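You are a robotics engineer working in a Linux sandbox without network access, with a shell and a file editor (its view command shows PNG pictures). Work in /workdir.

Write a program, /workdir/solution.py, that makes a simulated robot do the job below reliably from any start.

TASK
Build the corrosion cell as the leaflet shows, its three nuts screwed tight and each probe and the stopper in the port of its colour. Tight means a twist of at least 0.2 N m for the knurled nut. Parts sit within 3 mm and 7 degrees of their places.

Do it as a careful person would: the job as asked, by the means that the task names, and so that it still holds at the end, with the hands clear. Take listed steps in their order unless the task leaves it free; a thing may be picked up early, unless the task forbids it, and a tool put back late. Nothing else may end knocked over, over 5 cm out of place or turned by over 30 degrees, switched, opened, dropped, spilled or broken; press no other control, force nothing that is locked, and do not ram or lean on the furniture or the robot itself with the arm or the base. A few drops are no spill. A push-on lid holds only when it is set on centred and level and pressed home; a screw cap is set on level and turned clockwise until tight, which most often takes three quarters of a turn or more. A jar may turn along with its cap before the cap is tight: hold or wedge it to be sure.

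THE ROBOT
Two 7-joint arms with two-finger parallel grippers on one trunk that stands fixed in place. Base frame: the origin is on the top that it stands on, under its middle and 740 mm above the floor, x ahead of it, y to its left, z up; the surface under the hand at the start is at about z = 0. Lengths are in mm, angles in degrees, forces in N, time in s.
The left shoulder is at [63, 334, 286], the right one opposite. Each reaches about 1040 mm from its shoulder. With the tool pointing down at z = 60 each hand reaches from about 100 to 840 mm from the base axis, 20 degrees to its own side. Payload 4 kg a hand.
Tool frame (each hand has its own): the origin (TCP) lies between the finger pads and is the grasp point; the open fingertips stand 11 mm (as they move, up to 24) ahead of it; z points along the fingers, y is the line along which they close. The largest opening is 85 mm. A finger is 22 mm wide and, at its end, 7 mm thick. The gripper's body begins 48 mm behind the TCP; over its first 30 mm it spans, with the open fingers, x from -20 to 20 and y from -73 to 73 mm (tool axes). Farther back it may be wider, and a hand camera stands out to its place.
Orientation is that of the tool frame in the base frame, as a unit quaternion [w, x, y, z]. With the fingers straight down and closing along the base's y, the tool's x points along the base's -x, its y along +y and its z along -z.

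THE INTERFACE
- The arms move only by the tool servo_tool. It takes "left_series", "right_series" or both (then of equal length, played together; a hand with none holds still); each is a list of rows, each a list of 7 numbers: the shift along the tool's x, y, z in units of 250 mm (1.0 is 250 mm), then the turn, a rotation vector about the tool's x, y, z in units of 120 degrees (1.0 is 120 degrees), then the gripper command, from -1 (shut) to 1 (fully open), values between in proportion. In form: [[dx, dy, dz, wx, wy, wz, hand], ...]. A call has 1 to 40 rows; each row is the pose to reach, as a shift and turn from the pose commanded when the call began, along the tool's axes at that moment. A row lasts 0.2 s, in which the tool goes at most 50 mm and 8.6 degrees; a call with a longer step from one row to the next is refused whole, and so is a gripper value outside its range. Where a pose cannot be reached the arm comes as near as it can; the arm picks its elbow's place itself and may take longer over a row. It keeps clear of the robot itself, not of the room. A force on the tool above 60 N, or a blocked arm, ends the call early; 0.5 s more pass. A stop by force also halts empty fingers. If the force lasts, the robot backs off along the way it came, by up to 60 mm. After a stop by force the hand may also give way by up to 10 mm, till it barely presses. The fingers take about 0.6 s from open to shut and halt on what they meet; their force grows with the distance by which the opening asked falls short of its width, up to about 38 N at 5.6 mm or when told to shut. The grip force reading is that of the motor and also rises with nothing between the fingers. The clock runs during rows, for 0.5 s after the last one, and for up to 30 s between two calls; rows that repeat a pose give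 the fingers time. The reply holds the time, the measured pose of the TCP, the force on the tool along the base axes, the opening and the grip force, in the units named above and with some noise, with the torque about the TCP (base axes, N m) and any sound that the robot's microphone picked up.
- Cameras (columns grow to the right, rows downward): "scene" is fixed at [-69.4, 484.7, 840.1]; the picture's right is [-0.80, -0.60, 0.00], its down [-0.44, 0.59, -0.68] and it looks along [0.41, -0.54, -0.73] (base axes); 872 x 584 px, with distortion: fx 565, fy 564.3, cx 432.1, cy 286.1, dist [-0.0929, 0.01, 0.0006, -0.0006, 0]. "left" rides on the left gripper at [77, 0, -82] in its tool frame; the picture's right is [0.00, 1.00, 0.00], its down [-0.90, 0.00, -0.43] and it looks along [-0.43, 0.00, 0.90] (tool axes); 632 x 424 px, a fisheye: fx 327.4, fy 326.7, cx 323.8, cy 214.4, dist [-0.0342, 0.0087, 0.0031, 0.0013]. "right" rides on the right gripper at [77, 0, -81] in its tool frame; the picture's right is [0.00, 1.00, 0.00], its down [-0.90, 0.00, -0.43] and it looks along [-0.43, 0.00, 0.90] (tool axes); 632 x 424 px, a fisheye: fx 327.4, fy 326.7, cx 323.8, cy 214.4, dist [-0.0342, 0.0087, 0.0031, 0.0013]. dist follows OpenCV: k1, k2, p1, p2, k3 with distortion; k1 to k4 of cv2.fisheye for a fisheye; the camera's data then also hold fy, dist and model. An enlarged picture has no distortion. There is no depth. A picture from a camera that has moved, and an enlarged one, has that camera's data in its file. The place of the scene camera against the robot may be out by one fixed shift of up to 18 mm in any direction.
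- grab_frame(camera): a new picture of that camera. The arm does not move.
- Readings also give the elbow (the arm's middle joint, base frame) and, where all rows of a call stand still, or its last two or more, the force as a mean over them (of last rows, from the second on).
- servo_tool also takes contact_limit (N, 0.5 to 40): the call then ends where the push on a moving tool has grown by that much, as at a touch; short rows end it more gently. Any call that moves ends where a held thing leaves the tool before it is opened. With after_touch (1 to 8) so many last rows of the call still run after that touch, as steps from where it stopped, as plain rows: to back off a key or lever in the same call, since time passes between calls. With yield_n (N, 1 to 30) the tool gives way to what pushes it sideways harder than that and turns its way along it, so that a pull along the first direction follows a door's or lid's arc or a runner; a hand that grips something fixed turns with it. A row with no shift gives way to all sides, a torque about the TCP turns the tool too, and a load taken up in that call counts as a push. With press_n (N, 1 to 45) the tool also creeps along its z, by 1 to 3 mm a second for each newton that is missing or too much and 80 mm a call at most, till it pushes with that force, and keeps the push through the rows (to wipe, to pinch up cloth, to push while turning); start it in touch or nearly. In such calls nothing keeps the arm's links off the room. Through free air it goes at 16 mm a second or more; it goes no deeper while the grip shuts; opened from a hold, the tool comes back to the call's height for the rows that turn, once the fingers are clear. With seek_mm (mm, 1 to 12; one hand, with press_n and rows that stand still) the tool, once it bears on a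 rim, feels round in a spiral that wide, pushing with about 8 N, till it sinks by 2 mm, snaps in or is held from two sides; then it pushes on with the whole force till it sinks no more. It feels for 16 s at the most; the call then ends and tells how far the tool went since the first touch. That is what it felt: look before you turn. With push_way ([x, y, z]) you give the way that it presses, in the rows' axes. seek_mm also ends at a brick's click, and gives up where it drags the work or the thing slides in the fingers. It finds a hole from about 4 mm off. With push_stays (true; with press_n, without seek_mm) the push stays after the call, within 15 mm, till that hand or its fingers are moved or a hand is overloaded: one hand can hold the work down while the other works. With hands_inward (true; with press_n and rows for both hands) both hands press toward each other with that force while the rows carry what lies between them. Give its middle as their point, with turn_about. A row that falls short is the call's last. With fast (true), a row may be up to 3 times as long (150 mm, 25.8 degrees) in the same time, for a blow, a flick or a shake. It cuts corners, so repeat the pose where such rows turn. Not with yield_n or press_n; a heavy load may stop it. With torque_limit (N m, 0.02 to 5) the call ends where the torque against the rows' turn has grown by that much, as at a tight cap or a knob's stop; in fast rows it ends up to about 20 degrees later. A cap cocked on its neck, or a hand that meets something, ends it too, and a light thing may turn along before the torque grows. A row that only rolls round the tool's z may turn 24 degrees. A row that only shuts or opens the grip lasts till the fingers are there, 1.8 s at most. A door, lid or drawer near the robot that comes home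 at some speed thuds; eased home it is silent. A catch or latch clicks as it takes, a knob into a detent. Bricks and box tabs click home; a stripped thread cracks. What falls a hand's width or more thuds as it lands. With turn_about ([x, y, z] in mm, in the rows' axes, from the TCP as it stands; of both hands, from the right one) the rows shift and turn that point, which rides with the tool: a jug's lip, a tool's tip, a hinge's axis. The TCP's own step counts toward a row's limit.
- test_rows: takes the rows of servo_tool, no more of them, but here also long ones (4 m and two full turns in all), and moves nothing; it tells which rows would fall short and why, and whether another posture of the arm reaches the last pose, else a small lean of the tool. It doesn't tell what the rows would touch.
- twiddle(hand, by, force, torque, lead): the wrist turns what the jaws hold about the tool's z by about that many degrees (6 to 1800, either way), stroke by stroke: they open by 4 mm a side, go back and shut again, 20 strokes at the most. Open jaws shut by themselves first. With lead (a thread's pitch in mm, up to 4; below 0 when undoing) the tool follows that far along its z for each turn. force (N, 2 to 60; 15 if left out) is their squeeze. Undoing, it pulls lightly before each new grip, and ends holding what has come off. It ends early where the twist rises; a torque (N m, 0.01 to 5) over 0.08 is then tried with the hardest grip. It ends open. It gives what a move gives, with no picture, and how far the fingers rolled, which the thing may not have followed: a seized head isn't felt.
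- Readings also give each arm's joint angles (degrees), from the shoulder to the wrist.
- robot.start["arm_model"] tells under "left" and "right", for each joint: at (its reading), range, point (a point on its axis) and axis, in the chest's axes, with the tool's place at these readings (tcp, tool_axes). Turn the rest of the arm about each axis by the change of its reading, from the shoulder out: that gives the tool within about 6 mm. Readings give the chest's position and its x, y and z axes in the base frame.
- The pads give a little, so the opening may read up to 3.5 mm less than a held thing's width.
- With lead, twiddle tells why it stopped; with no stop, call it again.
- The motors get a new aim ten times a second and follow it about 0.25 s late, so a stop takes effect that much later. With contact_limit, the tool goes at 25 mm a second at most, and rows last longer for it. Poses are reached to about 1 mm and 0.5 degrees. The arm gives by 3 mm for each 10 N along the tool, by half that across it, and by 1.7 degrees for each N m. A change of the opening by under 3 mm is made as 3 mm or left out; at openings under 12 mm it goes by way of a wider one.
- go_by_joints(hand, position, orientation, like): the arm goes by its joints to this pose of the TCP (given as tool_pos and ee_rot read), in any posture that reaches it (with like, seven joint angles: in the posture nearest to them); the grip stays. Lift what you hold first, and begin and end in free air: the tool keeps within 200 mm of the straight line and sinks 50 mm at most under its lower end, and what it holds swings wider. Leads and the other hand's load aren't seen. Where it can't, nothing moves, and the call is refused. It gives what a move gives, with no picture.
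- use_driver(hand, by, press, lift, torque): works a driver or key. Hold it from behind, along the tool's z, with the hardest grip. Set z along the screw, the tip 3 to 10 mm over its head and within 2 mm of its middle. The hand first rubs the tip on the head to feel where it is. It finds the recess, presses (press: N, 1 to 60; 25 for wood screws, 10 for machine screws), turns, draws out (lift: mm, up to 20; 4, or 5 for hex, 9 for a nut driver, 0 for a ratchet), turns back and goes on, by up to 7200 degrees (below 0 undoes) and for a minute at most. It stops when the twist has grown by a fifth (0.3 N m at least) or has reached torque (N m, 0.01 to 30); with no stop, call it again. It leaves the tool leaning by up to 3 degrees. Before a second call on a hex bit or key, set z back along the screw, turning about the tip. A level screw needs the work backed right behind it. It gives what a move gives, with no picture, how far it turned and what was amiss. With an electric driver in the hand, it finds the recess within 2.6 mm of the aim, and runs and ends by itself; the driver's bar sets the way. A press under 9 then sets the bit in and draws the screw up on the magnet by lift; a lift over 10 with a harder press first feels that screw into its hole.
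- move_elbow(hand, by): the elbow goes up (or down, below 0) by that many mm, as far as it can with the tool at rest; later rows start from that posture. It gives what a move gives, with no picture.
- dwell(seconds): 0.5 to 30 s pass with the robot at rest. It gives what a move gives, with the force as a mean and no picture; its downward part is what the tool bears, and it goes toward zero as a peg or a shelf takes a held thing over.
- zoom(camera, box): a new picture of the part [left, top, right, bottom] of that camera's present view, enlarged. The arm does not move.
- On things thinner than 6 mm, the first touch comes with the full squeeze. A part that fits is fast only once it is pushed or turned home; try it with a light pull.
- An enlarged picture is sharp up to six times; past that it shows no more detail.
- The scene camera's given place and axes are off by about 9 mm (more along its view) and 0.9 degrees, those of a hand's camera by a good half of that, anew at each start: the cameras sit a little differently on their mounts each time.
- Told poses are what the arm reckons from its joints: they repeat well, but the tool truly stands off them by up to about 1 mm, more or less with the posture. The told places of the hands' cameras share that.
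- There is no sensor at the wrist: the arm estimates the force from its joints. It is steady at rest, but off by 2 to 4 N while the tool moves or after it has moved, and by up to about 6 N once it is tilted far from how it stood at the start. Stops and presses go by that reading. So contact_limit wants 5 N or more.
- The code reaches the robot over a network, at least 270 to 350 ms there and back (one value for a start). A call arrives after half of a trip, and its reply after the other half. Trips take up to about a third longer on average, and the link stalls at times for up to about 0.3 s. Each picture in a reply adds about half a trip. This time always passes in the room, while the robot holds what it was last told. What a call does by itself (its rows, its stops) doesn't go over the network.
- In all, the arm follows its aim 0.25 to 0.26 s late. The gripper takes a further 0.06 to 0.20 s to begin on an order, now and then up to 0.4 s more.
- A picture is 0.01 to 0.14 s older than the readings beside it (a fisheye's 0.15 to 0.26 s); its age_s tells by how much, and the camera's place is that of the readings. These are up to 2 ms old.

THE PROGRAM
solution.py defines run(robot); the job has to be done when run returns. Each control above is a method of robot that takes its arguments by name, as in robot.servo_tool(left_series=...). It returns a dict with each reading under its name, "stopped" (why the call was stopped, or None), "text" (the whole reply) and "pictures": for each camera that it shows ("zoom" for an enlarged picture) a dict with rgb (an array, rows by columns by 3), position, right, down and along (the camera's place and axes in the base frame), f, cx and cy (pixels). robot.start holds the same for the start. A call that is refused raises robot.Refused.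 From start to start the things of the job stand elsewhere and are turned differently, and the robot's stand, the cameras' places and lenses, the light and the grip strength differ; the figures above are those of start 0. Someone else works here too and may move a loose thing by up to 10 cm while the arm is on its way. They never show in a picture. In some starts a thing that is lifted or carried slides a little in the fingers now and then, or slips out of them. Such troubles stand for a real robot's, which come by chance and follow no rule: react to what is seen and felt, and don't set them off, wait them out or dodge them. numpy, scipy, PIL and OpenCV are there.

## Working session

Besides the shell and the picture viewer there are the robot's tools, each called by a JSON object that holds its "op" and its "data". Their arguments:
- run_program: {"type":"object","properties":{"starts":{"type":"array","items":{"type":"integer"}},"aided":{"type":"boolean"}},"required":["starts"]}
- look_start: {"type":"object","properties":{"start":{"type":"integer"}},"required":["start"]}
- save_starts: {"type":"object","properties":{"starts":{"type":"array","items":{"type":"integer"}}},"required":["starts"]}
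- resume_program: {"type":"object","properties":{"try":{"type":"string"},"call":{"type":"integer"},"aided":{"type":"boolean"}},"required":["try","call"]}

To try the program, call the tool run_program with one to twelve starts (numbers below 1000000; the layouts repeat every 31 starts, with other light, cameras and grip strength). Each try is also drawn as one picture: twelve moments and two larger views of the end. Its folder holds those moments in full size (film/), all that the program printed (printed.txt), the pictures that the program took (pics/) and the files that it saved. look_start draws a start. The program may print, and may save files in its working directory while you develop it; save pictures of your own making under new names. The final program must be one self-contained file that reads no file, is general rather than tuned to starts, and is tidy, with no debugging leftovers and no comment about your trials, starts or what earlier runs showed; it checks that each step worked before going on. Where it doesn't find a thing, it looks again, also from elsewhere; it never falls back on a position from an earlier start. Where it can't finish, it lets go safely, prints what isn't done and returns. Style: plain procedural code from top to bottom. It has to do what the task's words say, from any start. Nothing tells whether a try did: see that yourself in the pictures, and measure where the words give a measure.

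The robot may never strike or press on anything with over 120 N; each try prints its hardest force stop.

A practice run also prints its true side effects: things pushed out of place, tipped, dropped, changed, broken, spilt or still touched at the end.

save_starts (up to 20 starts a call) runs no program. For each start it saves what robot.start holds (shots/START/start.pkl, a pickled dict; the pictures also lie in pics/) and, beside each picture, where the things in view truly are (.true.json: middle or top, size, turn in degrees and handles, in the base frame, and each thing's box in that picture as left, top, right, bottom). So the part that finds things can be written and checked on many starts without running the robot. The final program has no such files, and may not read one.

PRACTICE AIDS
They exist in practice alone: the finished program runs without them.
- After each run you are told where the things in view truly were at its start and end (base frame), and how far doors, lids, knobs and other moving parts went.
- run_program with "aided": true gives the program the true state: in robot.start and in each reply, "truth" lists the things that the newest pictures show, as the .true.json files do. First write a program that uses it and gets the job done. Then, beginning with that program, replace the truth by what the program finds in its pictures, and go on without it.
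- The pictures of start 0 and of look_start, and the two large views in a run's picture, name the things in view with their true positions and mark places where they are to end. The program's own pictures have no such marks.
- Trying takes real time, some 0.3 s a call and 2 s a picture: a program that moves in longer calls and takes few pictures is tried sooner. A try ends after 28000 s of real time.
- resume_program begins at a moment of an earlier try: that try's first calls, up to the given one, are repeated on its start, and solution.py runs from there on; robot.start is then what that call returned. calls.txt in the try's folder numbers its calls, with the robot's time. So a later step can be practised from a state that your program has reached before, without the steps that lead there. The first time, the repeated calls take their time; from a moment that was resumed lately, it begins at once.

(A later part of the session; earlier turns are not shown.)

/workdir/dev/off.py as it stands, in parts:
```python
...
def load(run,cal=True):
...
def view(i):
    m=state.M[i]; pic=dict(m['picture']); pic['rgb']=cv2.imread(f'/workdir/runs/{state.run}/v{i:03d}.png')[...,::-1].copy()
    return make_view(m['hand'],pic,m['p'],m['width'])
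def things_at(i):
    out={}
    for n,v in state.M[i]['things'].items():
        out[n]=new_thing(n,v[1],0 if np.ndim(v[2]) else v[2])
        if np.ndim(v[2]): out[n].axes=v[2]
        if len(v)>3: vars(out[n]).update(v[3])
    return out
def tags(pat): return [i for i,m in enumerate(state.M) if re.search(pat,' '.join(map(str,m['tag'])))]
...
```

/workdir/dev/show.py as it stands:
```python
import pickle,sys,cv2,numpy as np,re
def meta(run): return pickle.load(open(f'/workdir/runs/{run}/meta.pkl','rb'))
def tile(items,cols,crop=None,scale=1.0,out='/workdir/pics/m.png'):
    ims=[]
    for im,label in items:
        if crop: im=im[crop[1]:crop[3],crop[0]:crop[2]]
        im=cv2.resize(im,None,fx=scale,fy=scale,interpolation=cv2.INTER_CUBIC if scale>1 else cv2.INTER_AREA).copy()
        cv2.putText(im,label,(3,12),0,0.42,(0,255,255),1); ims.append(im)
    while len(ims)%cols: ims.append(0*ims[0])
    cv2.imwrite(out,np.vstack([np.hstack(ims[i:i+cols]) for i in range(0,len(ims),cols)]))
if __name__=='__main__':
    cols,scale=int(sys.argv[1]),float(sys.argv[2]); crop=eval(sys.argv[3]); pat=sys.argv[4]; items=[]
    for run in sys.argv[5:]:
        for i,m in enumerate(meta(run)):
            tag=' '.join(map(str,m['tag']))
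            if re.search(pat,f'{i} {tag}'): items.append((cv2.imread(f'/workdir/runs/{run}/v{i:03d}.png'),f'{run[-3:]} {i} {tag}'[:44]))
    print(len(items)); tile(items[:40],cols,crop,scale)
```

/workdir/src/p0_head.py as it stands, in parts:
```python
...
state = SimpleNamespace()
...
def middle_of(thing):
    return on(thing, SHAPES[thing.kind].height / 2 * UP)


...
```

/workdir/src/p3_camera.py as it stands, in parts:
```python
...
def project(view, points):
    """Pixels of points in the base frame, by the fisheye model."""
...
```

```bash
cd /workdir; ls start0/pics; ls runs/017_start38 | head -5; grep -n "dropped tube" runs/017_start38/log.txt; awk '/dropped tube/{f=1} f' runs/017_start38/log.txt | grep -v "view \|truth\|candidate" | cut -c1-250 | sed -n '14,60p'
```

```text
000_left.json
000_left.png
000_right.json
000_right.png
000_scene.json
000_scene.png
calls.txt
film
film.png
log.txt
meta.pkl
414:## 684 839 dropped tube tilt
   306 go_by l [335.8, 19.6, 330.0] F [-0.2, 0.3, 0.3] Tz -0.11 w 85.2 0.0 j [47, 15, -2, 85, 1, 80, -1]  
   307 servo l [335.3, 20.1, 210.0] F [0.2, -0.7, -1.6] Tz 0.02 w 85.2 0.1 j [46, 20, -3, 101, 1, 59, 0]  
## 740 902 cal left 210.40 0
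   310 servo l [335.2, 19.8, 330.3] F [-0.2, -0.8, -1.2] Tz -0.12 w 85.2 0.0 j [46, 14, -3, 85, 1, 80, 0]  
   311 go_by l [332.2, 51.8, 330.1] F [-1.0, 1.0, 0.6] Tz -0.17 w 85.2 0.1 j [46, 11, 1, 90, 0, 79, -107]  
   312 servo l [331.8, 52.2, 210.1] F [-0.9, 0.6, -0.6] Tz -0.08 w 85.2 0.2 j [46, 17, 0, 105, 0, 58, -107]  
## 752 913 cal left 210.40 110
   315 servo l [331.6, 52.5, 330.3] F [-1.7, -0.9, -0.5] Tz -0.12 w 85.2 0.1 j [46, 11, 0, 90, 0, 79, -107]  
   316 go_by l [303.9, 27.2, 329.9] F [0.1, 1.2, -0.8] Tz -0.06 w 85.2 0.1 j [47, 11, -4, 90, 1, 79, 106]  
   317 servo l [303.3, 27.2, 210.3] F [-1.9, 1.1, 0.1] Tz 0.01 w 85.2 0.1 j [49, 17, -2, 105, 1, 58, 107]  
## 768 927 cal left 210.40 -110
   320 servo l [303.4, 27.2, 210.5] F [-1.9, 1.0, 0.0] Tz 0.01 w 85.2 0.0 j [49, 17, -2, 105, 1, 58, 107]  
   321 servo l [303.7, 27.9, 330.1] F [-0.8, 0.1, -1.0] Tz -0.19 w 85.2 0.1 j [48, 11, -4, 90, 1, 79, 107]  
   322 go_by l [337.3, -9.8, 329.9] F [-1.4, 0.2, -0.4] Tz -0.2 w 85.2 0.0 j [51, 18, 1, 81, 0, 82, 1]  
   323 servo l [337.1, -10.5, 210.5] F [0.1, 0.8, -0.9] Tz -0.04 w 85.2 0.1 j [50, 23, 0, 96, 0, 61, 0]  
## 785 946 cal left 210.40 0
   326 servo l [336.9, -10.7, 330.4] F [-0.2, 0.5, -0.7] Tz -0.03 w 85.2 0.1 j [50, 18, -1, 81, 0, 81, 0]  
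   327 go_by l [334.8, 21.7, 329.7] F [-0.8, 0.2, -0.4] Tz -0.02 w 85.2 0.1 j [49, 14, 2, 86, 0, 80, -107]  
   328 servo l [335.2, 22.4, 210.2] F [-1.1, 1.0, 0.1] Tz -0.02 w 85.2 0.0 j [49, 20, 1, 101, 0, 59, -107]  
## 796 958 cal left 210.40 110
   331 servo l [334.4, 23.0, 329.7] F [-1.1, -0.2, -0.8] Tz -0.14 w 85.2 0.0 j [49, 14, 2, 86, 0, 80, -107]  
   332 go_by l [306.0, -1.8, 330.4] F [-0.7, -0.1, -1.7] Tz -0.14 w 85.2 0.1 j [51, 14, -3, 86, 1, 80, 107]  
   333 servo l [305.3, -1.0, 209.6] F [-1.7, -1.0, -0.2] Tz -0.07 w 85.2 0.1 j [52, 20, -2, 101, 1, 59, 107]  
## 814 975 cal left 210.40 -110
   336 servo l [305.2, -0.8, 330.4] F [0.1, 0.2, -0.8] Tz -0.03 w 85.2 0.0 j [51, 14, -3, 86, 1, 80, 107]  
   337 go_by l [255.1, 51.5, 419.7] F [-1.1, 0.6, -0.7] Tz -0.1 w 85.2 0.2 j [52, -6, -2, 94, 0, 79, 1]  
## 827 990 survey left -55
   340 go_by l [398.8, 300.6, 419.6] F [-1.6, 0.6, -0.7] Tz -0.05 w 85.2 0.0 j [6, -6, 2, 94, 0, 79, 0]  
## 832 996 survey left -5
   343 go_by l [320.4, 548.4, 419.5] F [-1.0, -0.2, -0.4] Tz -0.12 w 85.2 0.0 j [-37, -7, 2, 94, 0, 79, 0]  
## 837 1001 survey left 40
   346 go_by l [328.0, 555.5, 420.1] F [-1.3, 0.7, 0.1] Tz -0.09 w 85.2 0.0 j [-37, 5, 4, 80, 0, 94, 1]  
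   347 go_by r [254.7, -51.5, 420.0] F [2.6, 1.0, 0.9] Tz -0.01 w 85.2 0.0 j [49, -7, -5, 94, -1, 79, 1]  
## 845 1009 survey right -55
   350 go_by r [398.7, -300.6, 419.6] F [-0.1, 2.6, -0.6] Tz -0.1 w 85.2 0.1 j [5, -7, 0, 94, 0, 79, 0]  
## 850 1014 survey right -5
   353 go_by r [319.9, -548.8, 420.2] F [0.9, 1.4, -0.8] Tz -0.03 w 85.2 0.1 j [-38, -7, 2, 94, 0, 79, 0]  
## 855 1019 survey right 40
   356 servo l [328.1, 555.3, 420.1] F [-1.3, 0.6, 0.0] Tz -0.09 w 85.2 0.0 j [-37, 5, 4, 81, 0, 94, 1]  
   357 go_by r [328.0, -554.7, 419.5] F [0.3, 0.2, 1.2] Tz 0.02 w 85.2 0.1 j [-37, 5, 3, 81, 0, 94, 1]  
   358 go_by l [335.6, 19.6, 330.2] F [-1.4, 0.8, -0.9] Tz 0.03 w 85.2 0.1 j [46, 15, -3, 85, 1, 80, -1]  
   359 servo l [335.3, 20.1, 210.0] F [-1.1, 0.7, -0.4] Tz -0.09 w 85.2 0.0 j [47, 20, -2, 101, 0, 59, 0]  
## 885 1062 cal left 210.40 0
   362 servo l [335.8, 20.7, 330.4] F [-1.6, -0.7, -1.1] Tz -0.08 w 85.2 0.1 j [46, 14, -2, 85, 0, 80, 0]  
   363 go_by l [331.8, 52.7, 330.2] F [-1.0, -0.4, -1.1] Tz -0.03 w 85.2 0.0 j [47, 11, 2, 90, -1, 79, -106]  
   364 servo l [332.2, 52.7, 210.6] F [-0.2, 0.2, -1.3] Tz 0.04 w 85.2 0.1 j [47, 17, 2, 105, 0, 58, -107]  
## 897 1073 cal left 210.40 110
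```

```bash
cd /workdir && awk '/dropped tube/{f=1} f' runs/017_start38/log.txt | grep  "candidate\|found\|plan\|find_again" | cut -c1-200 | head -40; awk '/found tube/{f=1} f' runs/017_start38/log.txt | grep -v "view \|candidate" | cut -c1-230 | sed -n '1,48p'
```

```text
## 684 839 find_again tube
## 711 867 candidate tube [279.51, 95.86, 162.91] best [261.79, 58.61, 189.16] 48.98 0.11 1164
## 711 870 candidate tube [333.0, 15.0, 0.0] best [324.61, 5.07, 55.2] 90.00 0.17 1164
## 711 873 candidate tube [330.0, 27.0, 0.0] best [322.43, 34.75, 55.2] 90.00 0.38 1162
## 711 876 candidate tube [351.0, 96.0, 10.0] best [348.76, 91.23, 65.2] 90.00 0.19 1025
## 711 879 candidate tube [348.0, 75.0, 14.0] best [336.69, 72.02, 69.2] 90.00 0.17 1106
## 770 933 candidate tube [330.0, 27.0, 0.0] best [322.01, 34.58, 55.2] 90.00 0.32 1150
## 815 980 candidate tube [333.0, 15.0, 0.0] best [322.51, 24.11, 55.2] 90.00 0.13 1153
## 856 1028 candidate tube [279.51, 95.86, 162.91] best [270.93, 77.77, 189.16] 48.98 0.09 818
## 856 1032 candidate tube [312.0, 33.0, 0.0] best [322.34, 35.05, 55.2] 90.00 0.34 1144
## 856 1036 candidate tube [318.0, 39.0, 0.0] best [322.23, 34.85, 55.2] 90.00 0.34 1164
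## 856 1040 candidate tube [348.0, 75.0, 10.0] best [353.13, 77.84, 65.2] 90.00 0.15 1082
## 915 1096 candidate tube [312.0, 33.0, 0.0] best [322.34, 34.97, 55.2] 90.00 0.35 1146
## 915 1096 found tube [285.32, 50.14, 55.2] [0.93, -0.38, 0.0] 0.35
## 915 1099 plan tube {lean=0 tip=0.00 side=1 endwise=True width=80.00 hand=right take=427.72 leave=450.00 goal={name=tube kind=tube at=[170.0, 120.0, 55.2] axes=[[-0.0, -0.0, -1.0], [-0.0, -1.0, 0.0]
## 976 1174 plan tube {lean=-55 tip=90.00 side=-1 endwise=False width=5.00 hand=right take=0.24 leave=50.00 goal={name=tube kind=tube at=[170.0, 80.0, 0.0] axes=[[1.0, 0.0, 0.0], [0.0, 1.0, 0.0], [0.0
## 1142 1419 plan tube {lean=-60 tip=90.00 side=-1 endwise=False width=5.00 hand=right take=358.55 leave=80.00 goal={name=tube kind=tube at=[250.0, 40.0, 0.0] axes=[[1.0, 0.0, 0.0], [0.0, 1.0, 0.0], [
## 1200 1498 find_again tube
## 1225 1528 candidate tube [264.98, 80.5, 65.61] best [255.45, 73.11, 105.58] 2.22 0.07 1121
## 1259 1558 candidate tube [264.98, 80.5, 65.61] best [261.91, 69.59, 105.58] 2.22 0.06 1154
## 915 1096 found tube [285.32, 50.14, 55.2] [0.93, -0.38, 0.0] 0.35
## 915 1099 plan tube {lean=0 tip=0.00 side=1 endwise=True width=80.00 hand=right take=427.72 leave=450.00 goal={name=tube kind=tube at=[170.0, 120.0, 55.2] axes=[[-0.0, -0.0, -1.0], [-0.0, -1.0, 0.0], [-1.0, 0.0, 0.0]] in_port=Fa
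   372 servo r [327.9, -554.7, 420.0] F [0.5, 0.2, 1.0] Tz -0.01 w 85.2 0.1 j [-37, 5, 3, 81, 0, 94, 1]  
   373 servo l [303.4, 27.4, 330.3] F [-2.2, 1.6, -0.8] Tz -0.01 w 85.2 0.0 j [48, 11, -3, 90, 1, 79, 107]  
   374 go_by l [328.1, 555.4, 419.9] F [-0.9, 0.3, -0.4] Tz -0.06 w 85.2 0.0 j [-34, 5, 7, 81, -1, 94, 1]  
   375 go_by r [322.6, 35.0, 330.1] F [0.8, 0.8, -1.0] Tz 0.05 w 85.2 0.0 j [54, 19, 0, 79, 0, 82, 14]  
   376 servo r [321.5, 34.2, 223.3] F [-0.3, 2.0, 0.3] Tz -0.03 w 85.2 0.2 j [54, 23, -1, 93, 1, 64, 13]  
## 938 1119 take tube 45
   truth 84 [([322.0, 34.0, 55.0], -112.0, 90, [-21.0, 131.0])]
## 940 1121 fit tube [359.16, 19.19, 55.2] [-0.18, -0.61, 0.0] 163.14 90.00 0.23
   380 servo r [322.5, 34.7, 148.0] F [-1.3, 1.4, 1.9] Tz 0.03 w 85.2 0.2 j [53, 29, -1, 100, 1, 52, 13] {'contact_limit': 12} 
## 945 1126 take tube 0
   truth 85 [([322.0, 34.0, 55.0], -112.0, 90, [-21.0, 131.0])]
## 946 1128 fit tube [359.18, 18.68, 55.2] [0.02, -0.51, 0.0] 162.98 90.00 0.27
   383 servo r [322.3, 33.2, 103.6] F [0.1, 1.8, 1.7] Tz 0.1 w 85.2 0.1 j [53, 33, -2, 103, 1, 44, 12] {'contact_limit': 12} 
   384 servo r [322.3, 33.5, 103.9] F [0.1, 2.3, 1.9] Tz 0.1 w 79.5 37.8 j [53, 33, -2, 103, 1, 44, 12]  
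## 951 1133 gripped tube
   385 servo r [322.4, 33.9, 213.3] F [-0.2, 1.6, -2.3] Tz -0.07 w 79.5 38.1 j [53, 24, -1, 94, 0, 62, 13]  
## 954 1137 lifted tube
   truth 86 [([323.0, 35.0, 164.0], -112.0, 90, [88.0, 240.0])]
## 955 1141 fit tube [359.35, 18.88, 164.5] [0.25, -0.04, 0.24] 33.83 89.94 0.29
## 955 1141 carry tube 4.87 243.38 0 0.00 0.00
   388 servo r [322.5, 33.9, 243.3] F [0.5, 1.3, -3.1] Tz -0.03 w 79.5 38.2 j [53, 22, -1, 91, 0, 67, 13]  
   389 servo r [129.4, 120.3, 243.4] F [-1.1, 0.8, -0.9] Tz -0.03 w 79.5 38.1 j [74, 24, -10, 89, 4, 68, 5]  
   390 servo r [129.8, 120.2, 158.4] F [-0.9, 0.1, -1.5] Tz 0.04 w 79.5 37.8 j [74, 29, -10, 97, 6, 54, 4]  
## 962 1150 over tube
   truth 87 [([130.0, 121.0, 109.0], -90.0, 90, [33.0, 185.0])]
## 963 1154 fit tube [169.78, 120.38, 109.91] [0.17, 0.03, -0.09] 52.58 89.79 0.26
   393 servo r [130.3, 119.7, 113.9] F [-0.9, 1.0, -0.8] Tz 0.17 w 79.5 37.8 j [75, 33, -9, 100, 7, 47, 3] {'contact_limit': 12} 
## 966 1159 enter tube (0, 0)
   truth 88 [([130.0, 120.0, 65.0], -90.0, 90, [-11.0, 141.0])]
## 968 1162 fit tube [170.36, 120.09, 65.64] [0.07, 0.02, 0.23] 52.58 89.79 0.25
   396 servo r [130.0, 120.4, 103.7] F [0.6, -0.2, 3.2] Tz 0.11 w 79.5 38.5 j [75, 34, -9, 101, 7, 45, 3] {'contact_limit': 8} 
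## 970 1166 touch tube [0.2, 0.69, 0.16]
   397 servo r [130.1, 120.6, 103.6] F [0.1, 0.5, 0.1] Tz 0.07 w 85.2 0.2 j [75, 34, -9, 101, 7, 45, 3]  
   398 servo r [129.6, 119.3, 210.9] F [-0.4, 0.9, -1.7] Tz -0.19 w 85.2 0.0 j [74, 26, -11, 93, 5, 62, 4]  
## 974 1170 after tube
   truth 89 [([130.0, 121.0, 55.0], -90.0, 90, [-21.0, 131.0])]
## 976 1172 fit tube [170.06, 120.48, 55.2] [-0.13, -0.22, 0.0] 90.24 90.00 0.28
## 976 1174 plan tube {lean=-55 tip=90.00 side=-1 endwise=False width=5.00 hand=right take=0.24 leave=50.00 goal={name=tube kind=tube at=[170.0, 80.0, 0.0] axes=[[1.0, 0.0, 0.0], [0.0, 1.0, 0.0], [0.0, 0.0, 1.0]] in_port=False ent
   401 servo r [129.5, 119.2, 210.9] F [0.3, 0.6, -1.5] Tz -0.18 w 25.2 0.0 j [74, 26, -11, 93, 5, 62, 4]  
   402 servo r [129.4, 119.8, 330.1] F [-0.8, 2.4, 0.3] Tz 0.08 w 25.2 0.0 j [73, 21, -12, 77, 4, 82, 5]  
   403 go_by r [-10.8, 172.2, 329.6] F [-0.3, 0.6, 0.0] Tz 0.02 w 25.2 0.0 j [98, 27, 0, 66, 0, 86, -97]  
   404 servo r [-11.1, 172.1, 133.7] F [-1.4, 5.2, -1.7] Tz -0.56 w 25.2 0.0 j [101, 68, -50, 71, 76, 114, -155]  
## 994 1190 take tube 45
   truth 90 [([130.0, 121.0, 55.0], -90.0, 90, [-21.0, 131.0])]
## 996 1193 fit tube [170.1, 120.88, 55.2] [0.04, 0.41, 0.0] 90.02 90.00 0.34
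   408 servo r [50.9, 173.5, 90.5] F [-0.8, 4.5, 0.3] Tz -0.42 w 25.2 0.1 j [99, 65, -36, 79, 70, 99, -155] {'contact_limit': 12} 
```

```bash
cd /workdir && awk '/## 996 1193/{f=1} f' runs/017_start38/log.txt | grep -v "view \|candidate" | cut -c1-215 | sed -n '2,62p' | grep -v "^## .* \(enter\|over\|take\|lifted\) "
```

```text
   408 servo r [50.9, 173.5, 90.5] F [-0.8, 4.5, 0.3] Tz -0.42 w 25.2 0.1 j [99, 65, -36, 79, 70, 99, -155] {'contact_limit': 12} 
   truth 91 [([130.0, 121.0, 55.0], -90.0, 90, [-21.0, 131.0])]
## 1002 1199 fit tube [170.07, 120.69, 55.2] [-0.03, -0.2, 0.0] 89.99 90.00 0.35
   411 servo r [87.9, 172.8, 64.7] F [-2.1, 4.4, -0.6] Tz -0.41 w 25.2 0.0 j [96, 66, -34, 83, 72, 95, -156] {'contact_limit': 12} 
   412 servo r [87.8, 172.8, 64.6] F [-1.6, 3.9, -0.8] Tz -0.45 w 6.8 37.3 j [96, 66, -33, 82, 72, 95, -157]  
## 1007 1204 gripped tube
   413 servo r [-2.7, 172.2, 127.8] F [-0.6, 5.0, -2.5] Tz -0.6 w 6.8 38.0 j [100, 68, -48, 72, 74, 112, -155]  
   truth 92 [([39.0, 120.0, 119.0], -90.0, 92, [41.0, 197.0])]
## 1011 1212 fit tube [79.78, 119.91, 117.46] [-0.07, -0.11, -0.08] -17.99 89.59 0.20
## 1011 1213 carry tube 5.76 262.86 0 0.00 69.94
   416 servo r [-2.7, 172.6, 263.0] F [-0.3, 2.1, -0.7] Tz -0.17 w 6.8 38.1 j [64, 46, -71, 75, 43, 88, -129]  
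   417 servo r [177.0, 168.8, 262.9] F [-0.8, 0.7, -1.2] Tz 0.04 w 6.8 37.3 j [44, 46, -70, 74, 42, 87, -128]  
   418 go_by r [175.8, 169.3, 262.7] F [-0.5, 0.9, -2.8] Tz -0.19 w 6.8 37.7 j [76, 30, -2, 75, 1, 75, -28]  
   419 servo r [176.5, 169.3, 172.7] F [-1.8, 0.7, -2.8] Tz 0.1 w 6.8 37.7 j [69, 60, -5, 42, -9, 110, -22]  
   truth 93 [([211.0, 129.0, 131.0], -4.0, 178, [89.0, 173.0])]
## 1026 1240 fit tube [210.84, 127.9, 92.78] [0.04, 0.02, 1.95] 50.33 0.11 0.22
   422 servo r [135.5, 120.7, 90.2] F [-2.1, 1.5, -1.6] Tz 0.2 w 6.8 37.5 j [70, 57, -6, 66, -8, 89, -21] {'contact_limit': 12} 
   truth 94 [([170.0, 81.0, 48.0], -4.0, 178, [6.0, 90.0])]
## 1034 1252 fit tube [170.1, 79.73, 11.24] [0.06, 0.03, 1.26] 50.33 0.11 0.17
   425 servo r [135.3, 120.9, 83.7] F [-1.9, 1.5, 1.1] Tz 0.12 w 6.8 37.6 j [70, 58, -6, 66, -8, 88, -21] {'contact_limit': 8} ["stopped in row 6 (right hand): the force on the tool changed by as much as was asked; 
## 1036 1255 touch tube [-0.26, -0.2, 3.48]
   truth 95 [([170.0, 81.0, 42.0], -4.0, 178, [0.0, 84.0])]
## 1038 1258 fit tube [169.93, 79.91, 3.57] [0.04, 0.04, 0.07] 50.34 0.16 0.18
   428 servo r [136.1, 121.3, 90.1] F [-1.9, 1.2, -2.3] Tz -0.03 w 6.8 37.3 j [70, 57, -6, 66, -8, 89, -21]  
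   429 servo r [136.1, 121.1, 90.6] F [-2.0, 1.2, -2.6] Tz -0.02 w 6.8 37.4 j [69, 57, -6, 66, -9, 89, -21] {'contact_limit': 12} 
   truth 96 [([170.0, 81.0, 49.0], -4.0, 178, [7.0, 91.0])]
## 1042 1266 fit tube [170.05, 79.79, 11.57] [0.03, 0.04, 1.39] 49.81 0.07 0.18
   432 servo r [135.4, 121.2, 83.8] F [-2.0, 0.5, 1.2] Tz 0.09 w 6.8 37.8 j [69, 58, -6, 66, -9, 88, -21] {'contact_limit': 8} ["stopped in row 6 (right hand): the force on the tool changed by as much as was asked; 
## 1045 1270 touch tube [-0.52, -0.09, 3.52]
   truth 97 [([170.0, 81.0, 42.0], -4.0, 178, [0.0, 84.0])]
## 1046 1273 fit tube [169.46, 79.95, 3.79] [-0.02, 0.03, 0.27] 49.78 0.08 0.20
   435 servo r [135.4, 120.6, 90.7] F [-1.3, 0.4, -2.0] Tz -0.05 w 6.8 37.6 j [69, 57, -6, 66, -9, 89, -22]  
   436 servo r [136.2, 120.8, 89.9] F [-1.9, 0.3, -0.8] Tz 0.0 w 6.8 37.6 j [69, 57, -6, 66, -8, 89, -21] {'contact_limit': 12} 
   truth 98 [([171.0, 81.0, 48.0], -4.0, 178, [6.0, 90.0])]
## 1050 1280 fit tube [170.33, 79.88, 10.54] [0.03, 0.01, 0.99] 50.30 0.17 0.20
   439 servo r [136.4, 122.4, 83.8] F [-1.5, 0.5, 1.9] Tz 0.09 w 6.8 38.0 j [69, 58, -6, 66, -8, 88, -21] {'contact_limit': 8} ["stopped in row 7 (right hand): the force on the tool changed by as much as was asked; 
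## 1053 1284 touch tube [0.66, 1.54, 3.38]
   truth 99 [([171.0, 83.0, 42.0], -4.0, 178, [0.0, 84.0])]
## 1054 1287 fit tube [170.78, 81.45, 3.51] [0.03, 0.03, 0.02] 50.30 0.01 0.19
   442 servo r [136.4, 121.9, 89.9] F [-2.2, 2.1, -1.2] Tz 0.0 w 6.8 37.7 j [69, 57, -6, 66, -8, 89, -21]  
   443 servo r [136.2, 121.0, 90.7] F [-2.0, 2.5, -1.0] Tz 0.01 w 6.8 38.0 j [69, 57, -6, 66, -8, 89, -21] {'contact_limit': 12} 
   truth 100 [([171.0, 81.0, 49.0], -4.0, 178, [7.0, 91.0])]
## 1059 1295 fit tube [170.24, 80.07, 11.12] [0.02, 0.01, 1.06] 50.25 0.15 0.19
   446 servo r [134.5, 120.8, 83.6] F [-2.7, 1.3, 1.6] Tz 0.25 w 6.8 37.3 j [69, 57, -6, 67, -8, 88, -21] {'contact_limit': 8} ["stopped in row 6 (right hand): the force on the tool changed by as much as was asked; 
## 1062 1298 touch tube [-1.24, -0.06, 3.18]
   truth 101 [([169.0, 81.0, 42.0], -4.0, 178, [0.0, 84.0])]
## 1063 1301 fit tube [168.78, 79.87, 3.32] [0.01, 0.03, 0.13] 50.27 0.11 0.19
   449 servo r [134.3, 120.2, 90.4] F [-1.6, 0.5, -2.4] Tz -0.05 w 6.8 38.4 j [70, 57, -6, 67, -8, 89, -22]  
   450 servo r [136.5, 121.1, 89.8] F [-1.8, -0.2, -2.8] Tz -0.04 w 6.8 37.8 j [69, 57, -6, 66, -8, 89, -22] {'contact_limit': 12} 
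   truth 102 [([171.0, 81.0, 49.0], -4.0, 178, [6.0, 91.0])]
## 1067 1308 fit tube [170.58, 79.45, 11.94] [0.04, 0.04, 1.53] 49.77 0.29 0.19
   453 servo r [134.6, 122.1, 83.5] F [-1.2, -0.8, 0.9] Tz 0.03 w 6.8 37.6 j [70, 58, -6, 66, -8, 88, -22] {'contact_limit': 8} ["stopped in row 6 (right hand): the force on the tool changed by as much as was asked;
## 1070 1311 touch tube [-1.06, 0.45, 3.52]
```

```bash
cd /workdir && awk '/## 1142 1419 plan/{f=1} f' runs/017_start38/log.txt | grep -v "view \|candidate" | cut -c1-250 | sed -n '2,36p' | grep -v "^## .* \(enter\|over\|take\|lifted\) "; echo; grep "touch\|plan \|failed" runs/017_start41/log.txt | tail -22 | cut -c1-110 | awk 'NR<5||NR>10'
```

```text
   499 servo r [340.3, 172.4, 221.5] F [-1.1, 2.9, 0.5] Tz -0.06 w 24.5 0.0 j [60, 40, -1, 64, 1, 76, -12]  
   500 servo r [340.1, 171.6, 330.8] F [-0.6, 2.2, 0.2] Tz 0.09 w 24.5 0.1 j [60, 38, -2, 47, 1, 94, -11]  
   501 go_by r [-14.8, 175.1, 330.1] F [1.1, 2.1, 0.8] Tz -0.04 w 24.5 0.0 j [98, 28, 0, 66, 0, 86, -100]  
   502 servo r [-14.9, 174.9, 132.0] F [-0.3, 5.1, -1.1] Tz -0.43 w 24.5 0.1 j [102, 71, -50, 67, 77, 117, -154]  ["right hand out of reach, approached as far as the arm can: row 9 (row 9: the arm would meet the robot's body; short by 9.0 mm and 2.0 
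   truth 115 [([130.0, 119.0, 55.0], -92.0, 90, [-21.0, 131.0])]
## 1162 1438 fit tube [170.38, 117.51, 55.2] [-0.25, -0.18, 0.0] 88.38 90.00 0.37
   506 servo r [51.1, 173.2, 86.2] F [-2.3, 5.5, -0.2] Tz -0.55 w 24.5 0.0 j [101, 69, -36, 75, 72, 105, -156] {'contact_limit': 12} 
   truth 116 [([130.0, 119.0, 55.0], -92.0, 90, [-21.0, 131.0])]
## 1168 1445 fit tube [170.64, 117.23, 55.2] [0.26, -0.29, 0.0] 88.35 90.00 0.35
   509 servo r [89.6, 172.2, 63.6] F [-1.6, 6.2, -0.5] Tz -0.57 w 24.5 0.1 j [101, 68, -27, 79, 70, 96, -156] {'contact_limit': 12} 
   510 servo r [89.5, 172.2, 63.2] F [-1.6, 6.3, -0.5] Tz -0.58 w 6.8 37.3 j [101, 68, -27, 79, 70, 96, -157]  
## 1174 1450 gripped tube
   511 servo r [-5.8, 175.0, 118.3] F [0.3, 5.1, -3.1] Tz -0.59 w 6.5 37.7 j [103, 73, -48, 67, 78, 117, -156]  
   truth 117 [([34.0, 122.0, 110.0], -92.0, 91, [33.0, 187.0])]
## 1178 1458 fit tube [75.54, 120.23, 109.85] [-0.03, -0.09, -0.09] 65.16 89.74 0.22
## 1178 1459 carry tube 6.46 298.17 0 0.00 107.57
   514 servo r [-6.3, 174.5, 299.0] F [-1.9, 2.0, -2.6] Tz 0.01 w 6.5 37.6 j [66, 44, -70, 69, 41, 92, -128]  
   515 servo r [209.4, 111.1, 298.0] F [-2.0, 1.8, -1.5] Tz 0.01 w 6.5 37.7 j [34, 39, -71, 79, 36, 88, -130]  
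   516 go_by r [209.3, 110.7, 298.0] F [-1.2, 1.8, -1.8] Tz -0.09 w 6.5 37.1 j [69, 22, -3, 80, 1, 77, 8]  
   517 servo r [211.8, 111.0, 178.1] F [3.6, 3.0, -0.6] Tz 0.37 w 6.8 38.0 j [73, 50, -1, 61, 5, 99, 6]  
   truth 118 [([265.0, 94.0, 140.0], 25.0, 175, [93.0, 186.0])]
## 1195 1489 fit tube [263.67, 94.91, 100.6] [0.04, -0.0, 4.4] 80.95 1.02 0.19
   520 servo r [211.3, 94.3, 146.5] F [0.7, 3.4, -0.6] Tz 0.32 w 8.8 37.7 j [74, 48, 0, 69, 5, 90, 6] {'contact_limit': 12} ["stopped in row 9 (right hand): the force on the tool changed by as much as was asked; the commanded pose now lies on the row
   truth 119 [([268.0, 89.0, 116.0], 29.0, 162, [56.0, 175.0])]
## 1200 1498 after tube
## 1200 1498 find_again tube
   523 servo r [211.2, 93.7, 330.2] F [-1.3, 1.1, -1.3] Tz -0.05 w 8.0 37.9 j [67, 20, -4, 78, 1, 83, 10]  
   524 servo r [211.2, 94.0, 329.5] F [-0.6, 1.8, 0.6] Tz 0.04 w 84.8 0.0 j [67, 20, -4, 78, 1, 82, 10]  ['heard: thud, thud']
   525 go_by r [238.3, 26.3, 329.9] F [-0.8, 2.5, 0.8] Tz -0.02 w 84.8 0.1 j [63, 12, 0, 88, 0, 80, 0]  ['heard: thud']
## 1206 1505 cal right 330 0

## 704 858 touch cap [0.02, -0.14, 1.39]
## 709 864 plan tube {lean=0 tip=0.00 side=1 endwise=False width=5.00 hand=right take=70.00 leave=50.00 goal={
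## 1045 1249 plan tube {lean=0 tip=0.00 side=1 endwise=True width=80.00 hand=right take=-36.85 leave=90.00 goa
## 1100 1314 touch tube [0.04, 1.06, 0.49]
## 1206 1458 touch tube [0.8, -0.86, 6.16]
## 1214 1471 touch tube [2.57, 1.08, 6.32]
## 1223 1485 touch tube [-2.74, -1.19, 5.94]
## 1250 1529 touch tube [0.07, -0.83, 3.77]
## 1259 1542 touch tube [0.58, 0.4, 3.75]
## 1268 1556 touch tube [-1.27, -0.15, 4.01]
## 1276 1569 touch tube [1.24, 0.26, 3.86]
## 1285 1582 touch tube [0.98, -1.81, 3.73]
## 1294 1596 touch tube [-0.28, 1.3, 3.51]
## 1303 1610 touch tube [-3.1, 0.29, 3.86]
## 1312 1623 touch tube [3.06, 0.58, 3.92]
## 1315 1628 failed tube the tube goes neither to its seat nor back
```

```bash
cd /workdir && awk '/dropped first nut/{f=1} f' runs/017_start47/log.txt | grep "touch\|plan \|failed\|found" | cut -c1-150 | awk '/touch/{n++; if(n>2)next} !/touch/{n=0} 1'; awk '/dropped first graph/{f=1} f' runs/017_start47/log.txt | awk '/gripped/{f=1} f' | grep -v "view \|candidate" | cut -c1-230 | head -24
```

```text
## 1491 1801 found first nut [270.32, 195.21, 16.0] [0.0, -0.0, -1.0] 0.85
## 1491 1805 plan first nut {lean=-50 tip=90.00 side=1 endwise=False width=26.50 hand=right take=160.00 leave=180.00 goal={name=first nut kind=nut at=
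## 1550 1870 touch first nut [0.42, 0.03, 2.93]
## 1559 1885 touch first nut [-0.12, 0.34, 3.05]
## 1700 2095 failed first nut the first nut goes neither to its seat nor back
## 1713 2107 plan second nut {lean=0 tip=0.00 side=1 endwise=False width=26.50 hand=left take=-90.00 leave=-50.00 goal={name=second nut kind=nut at=[2
## 1820 2214 found second nut [250.72, -137.99, 0.0] [0.0, 0.0, 1.0] 0.90
## 1820 2214 plan second nut {lean=0 tip=0.00 side=1 endwise=False width=26.50 hand=left take=-170.00 leave=-50.00 goal={name=second nut kind=nut at=[
## 1868 2270 touch second nut [0.17, -0.15, 10.69]
   909 servo l [272.5, 73.1, 136.6] F [-0.7, -1.4, 1.0] Tz 0.0 w 26.9 43.0 j [53, 18, 3, 122, -1, 40, 1] {'press_n': 8, 'seek_mm': 3, 'push_way': [-0.
## 1872 2285 touch second nut [-0.27, 1.04, 0.37]
## 1878 2292 plan first graphite electrode {lean=0 tip=0.00 side=1 endwise=False width=16.80 hand=right take=40.00 leave=110.00 goal={name=first graph
## 1986 2405 found first graphite electrode [121.95, 72.33, 8.81] [-0.12, -0.99, 0.08] 0.75
## 1986 2406 plan first graphite electrode {lean=10 tip=-4.80 side=1 endwise=False width=16.80 hand=right take=83.21 leave=180.00 goal={name=first gra
## 2046 2475 touch first graphite electrode [-0.17, 0.22, 2.11]
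## 2054 2488 touch first graphite electrode [0.4, 0.72, 1.61]
## 2060 2495 plan first graphite electrode {lean=40 tip=-90.00 side=1 endwise=False width=16.80 hand=left take=-1.11 leave=60.00 goal={name=first grap
## 2118 2564 touch first graphite electrode [-0.1, 0.24, 58.62]
## 2127 2584 touch first graphite electrode [-0.07, 0.25, 58.83]
## 2195 2727 plan first graphite electrode {lean=0 tip=0.00 side=1 endwise=False width=16.80 hand=left take=-80.00 leave=-70.00 goal={name=first graph
## 2240 2777 touch first graphite electrode [-0.02, -0.36, 70.84]
## 2248 2793 touch first graphite electrode [0.32, -0.52, 70.63]
## 2389 3077 failed first graphite electrode the first graphite electrode goes neither to its seat nor back
## 2015 2432 gripped first graphite electrode
   971 servo r [120.4, 59.0, 140.1] F [2.0, -0.4, -1.8] Tz 0.06 w 16.8 42.4 j [79, 30, -3, 101, 2, 59, 0]  
## 2017 2436 lifted first graphite electrode
## 2019 2439 fit first graphite electrode [122.19, 72.18, 119.1] [0.32, 0.02, 0.4] -98.03 85.19 0.43
## 2019 2439 carry first graphite electrode 4.10 139.80 0 0.00 120.63
   974 servo r [120.5, 58.2, 140.6] F [2.3, -0.4, -0.8] Tz 0.15 w 16.8 43.1 j [78, 24, -3, 110, 2, 46, 1]  
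   975 servo r [411.3, 221.8, 140.5] F [0.9, -0.5, -1.4] Tz 0.02 w 16.8 42.7 j [59, 56, 4, 48, -4, 77, 4]  
   976 go_by r [412.6, 219.7, 139.9] F [1.2, -0.8, -0.1] Tz 0.2 w 16.8 42.8 j [56, 56, -3, 48, 2, 76, 121]  
   977 servo r [412.4, 219.5, 130.6] F [1.7, -0.5, -1.1] Tz 0.1 w 16.8 43.0 j [59, 54, -1, 54, 5, 70, 119]  
## 2034 2459 over first graphite electrode
## 2036 2463 fit first graphite electrode [396.87, 219.78, 110.95] [-0.06, 0.11, 0.19] -161.28 90.21 0.60
   980 servo r [412.1, 219.8, 36.6] F [1.9, 0.5, 1.5] Tz -0.07 w 16.8 42.7 j [59, 60, 0, 59, 5, 59, 118] {'contact_limit': 12} 
## 2041 2469 enter first graphite electrode (0, 0)
## 2042 2472 fit first graphite electrode [396.73, 220.32, 17.66] [-0.04, 0.08, 0.1] -160.00 90.21 0.53
   983 servo r [412.2, 219.8, 29.4] F [1.8, 0.4, 2.0] Tz -0.06 w 16.8 43.3 j [59, 61, 0, 59, 5, 58, 118] {'contact_limit': 8} ["stopped in row 7 (right hand): the force on the tool changed by as much as was asked; the commanded po
## 2046 2475 touch first graphite electrode [-0.17, 0.22, 2.11]
## 2047 2478 fit first graphite electrode [396.9, 220.25, 10.31] [-0.03, 0.02, 0.06] -160.00 90.21 0.55
   986 servo r [412.3, 219.7, 37.0] F [1.7, -0.2, -1.7] Tz 0.07 w 16.8 42.9 j [59, 60, 0, 59, 5, 59, 118]  
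   987 servo r [412.2, 219.6, 36.8] F [1.8, -0.2, -1.8] Tz 0.06 w 16.8 43.0 j [59, 60, 0, 59, 5, 59, 118] {'contact_limit': 12} 
## 2050 2482 enter first graphite electrode (0, 0)
## 2052 2485 fit first graphite electrode [396.79, 220.04, 17.64] [-0.01, -0.01, -0.07] -160.00 90.21 0.56
   990 servo r [412.7, 220.1, 29.0] F [1.3, -0.1, 0.6] Tz 0.02 w 16.8 42.8 j [59, 60, 0, 60, 6, 57, 118] {'contact_limit': 8} ["stopped in row 7 (right hand): the force on the tool changed by as much as was asked; the commanded po
## 2054 2488 touch first graphite electrode [0.4, 0.72, 1.61]
   991 servo r [412.8, 220.1, 28.9] F [1.5, 0.0, 0.2] Tz 0.02 w 30.5 0.0 j [59, 60, 0, 60, 6, 57, 118]  
```

```bash
cd /workdir && ls runs | head -30 | tr '\n' ' '; ls runs/00[1-4]*/pics 2>/dev/null | head -30 | tr '\n' ' '; find . -name "*leaf*" | head
```

```text
002_start0 003_start0 004_start0 005_start0 006_start0 007_start0 008_start0 009_start0 009_start1 009_start3 009_start6 010_start1 010_start12 010_start3 011_start1 011_start10 011_start11 011_start12 011_start14 011_start18 011_start2 011_start3 011_start6 011_start7 012_start7 013_start0 013_start10 013_start5 014_start0 014_start1 runs/002_start0/pics: 000_left.json 000_left.png 000_right.json 000_right.png 000_scene.json 000_scene.png 004_right.json 004_right.png 006_right.json 006_right.png 007_zoom.json 007_zoom.png 008_zoom.json 008_zoom.png 009_zoom.json 009_zoom.png 010_zoom.json 010_zoom.png  runs/003_start0/pics: 000_left.json 000_left.png 000_right.json 000_right.png 000_scene.json 000_scene.png 004_right.json 004_right.png 005_zoom.json 
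```

```bash
cd /workdir && python3 -c "
import cv2,numpy as np
ims=[cv2.imread('runs/002_start0/pics/%03d_zoom.png'%i) for i in (7,8,9,10)]
print([i.shape for i in ims])
ims=[cv2.resize(i,(560,int(560*i.shape[0]/i.shape[1]))) for i in ims]; h=max(i.shape[0] for i in ims)
ims=[cv2.copyMakeBorder(i,0,h-i.shape[0],0,0,0) for i in ims]
cv2.imwrite('pics/leaf.png',np.vstack([np.hstack(ims[:2]),np.hstack(ims[2:])]))"
```

```text
[(632, 632, 3), (632, 632, 3), (632, 632, 3), (632, 632, 3)]
```

View /workdir/pics/leaf.png

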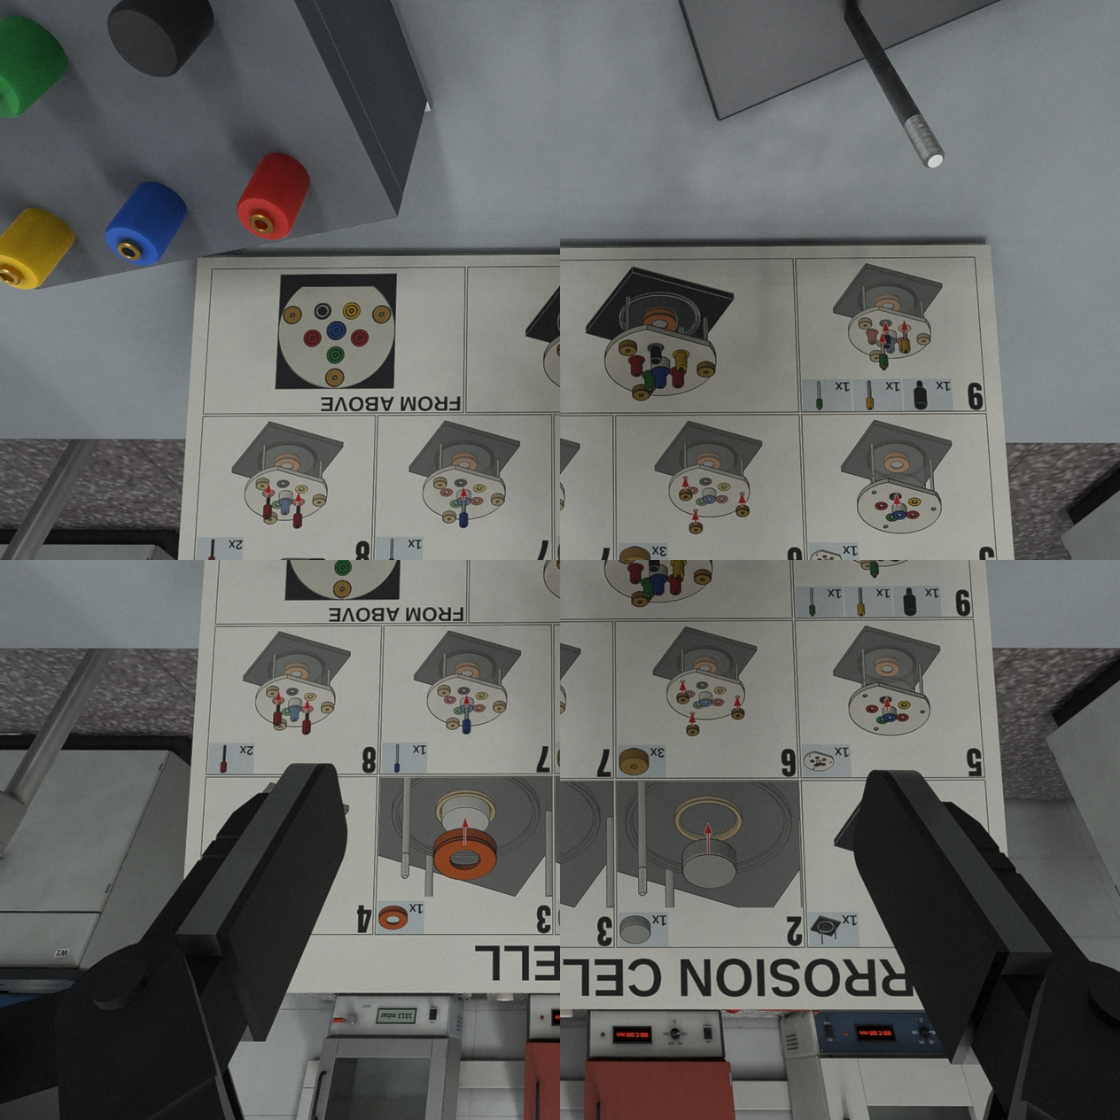

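```bash
cd /workdir && cat > /tmp/t6.py <<'E'
import sys; sys.path.insert(0,'/workdir/dev')
from off import *
items=[]
for run in ('017_start41','017_start47','015_start16','017_start38'):
    load(run); ids=tags('take disc 0'); ids=[ids[0],ids[-1]]
    for i in ids:
        state.things=things_at(i); th=state.things['disc']; v=view(i); uv=project(v,middle_of(th)); x,y=uv.astype(int); im=v.picture['rgb'][max(0,y-70):y+70,x-70:x+70,::-1]
        t=[t['tilt'] for t in state.M[i]['truth'] or [] if 'disc' in t['name']]
        items.append((cv2.resize(im,(260,260),interpolation=cv2.INTER_CUBIC),f'{run[-2:]} tilt {t}'))
tile(items,4)
E
python3 /tmp/t6.py
```

```text
(no output)
```

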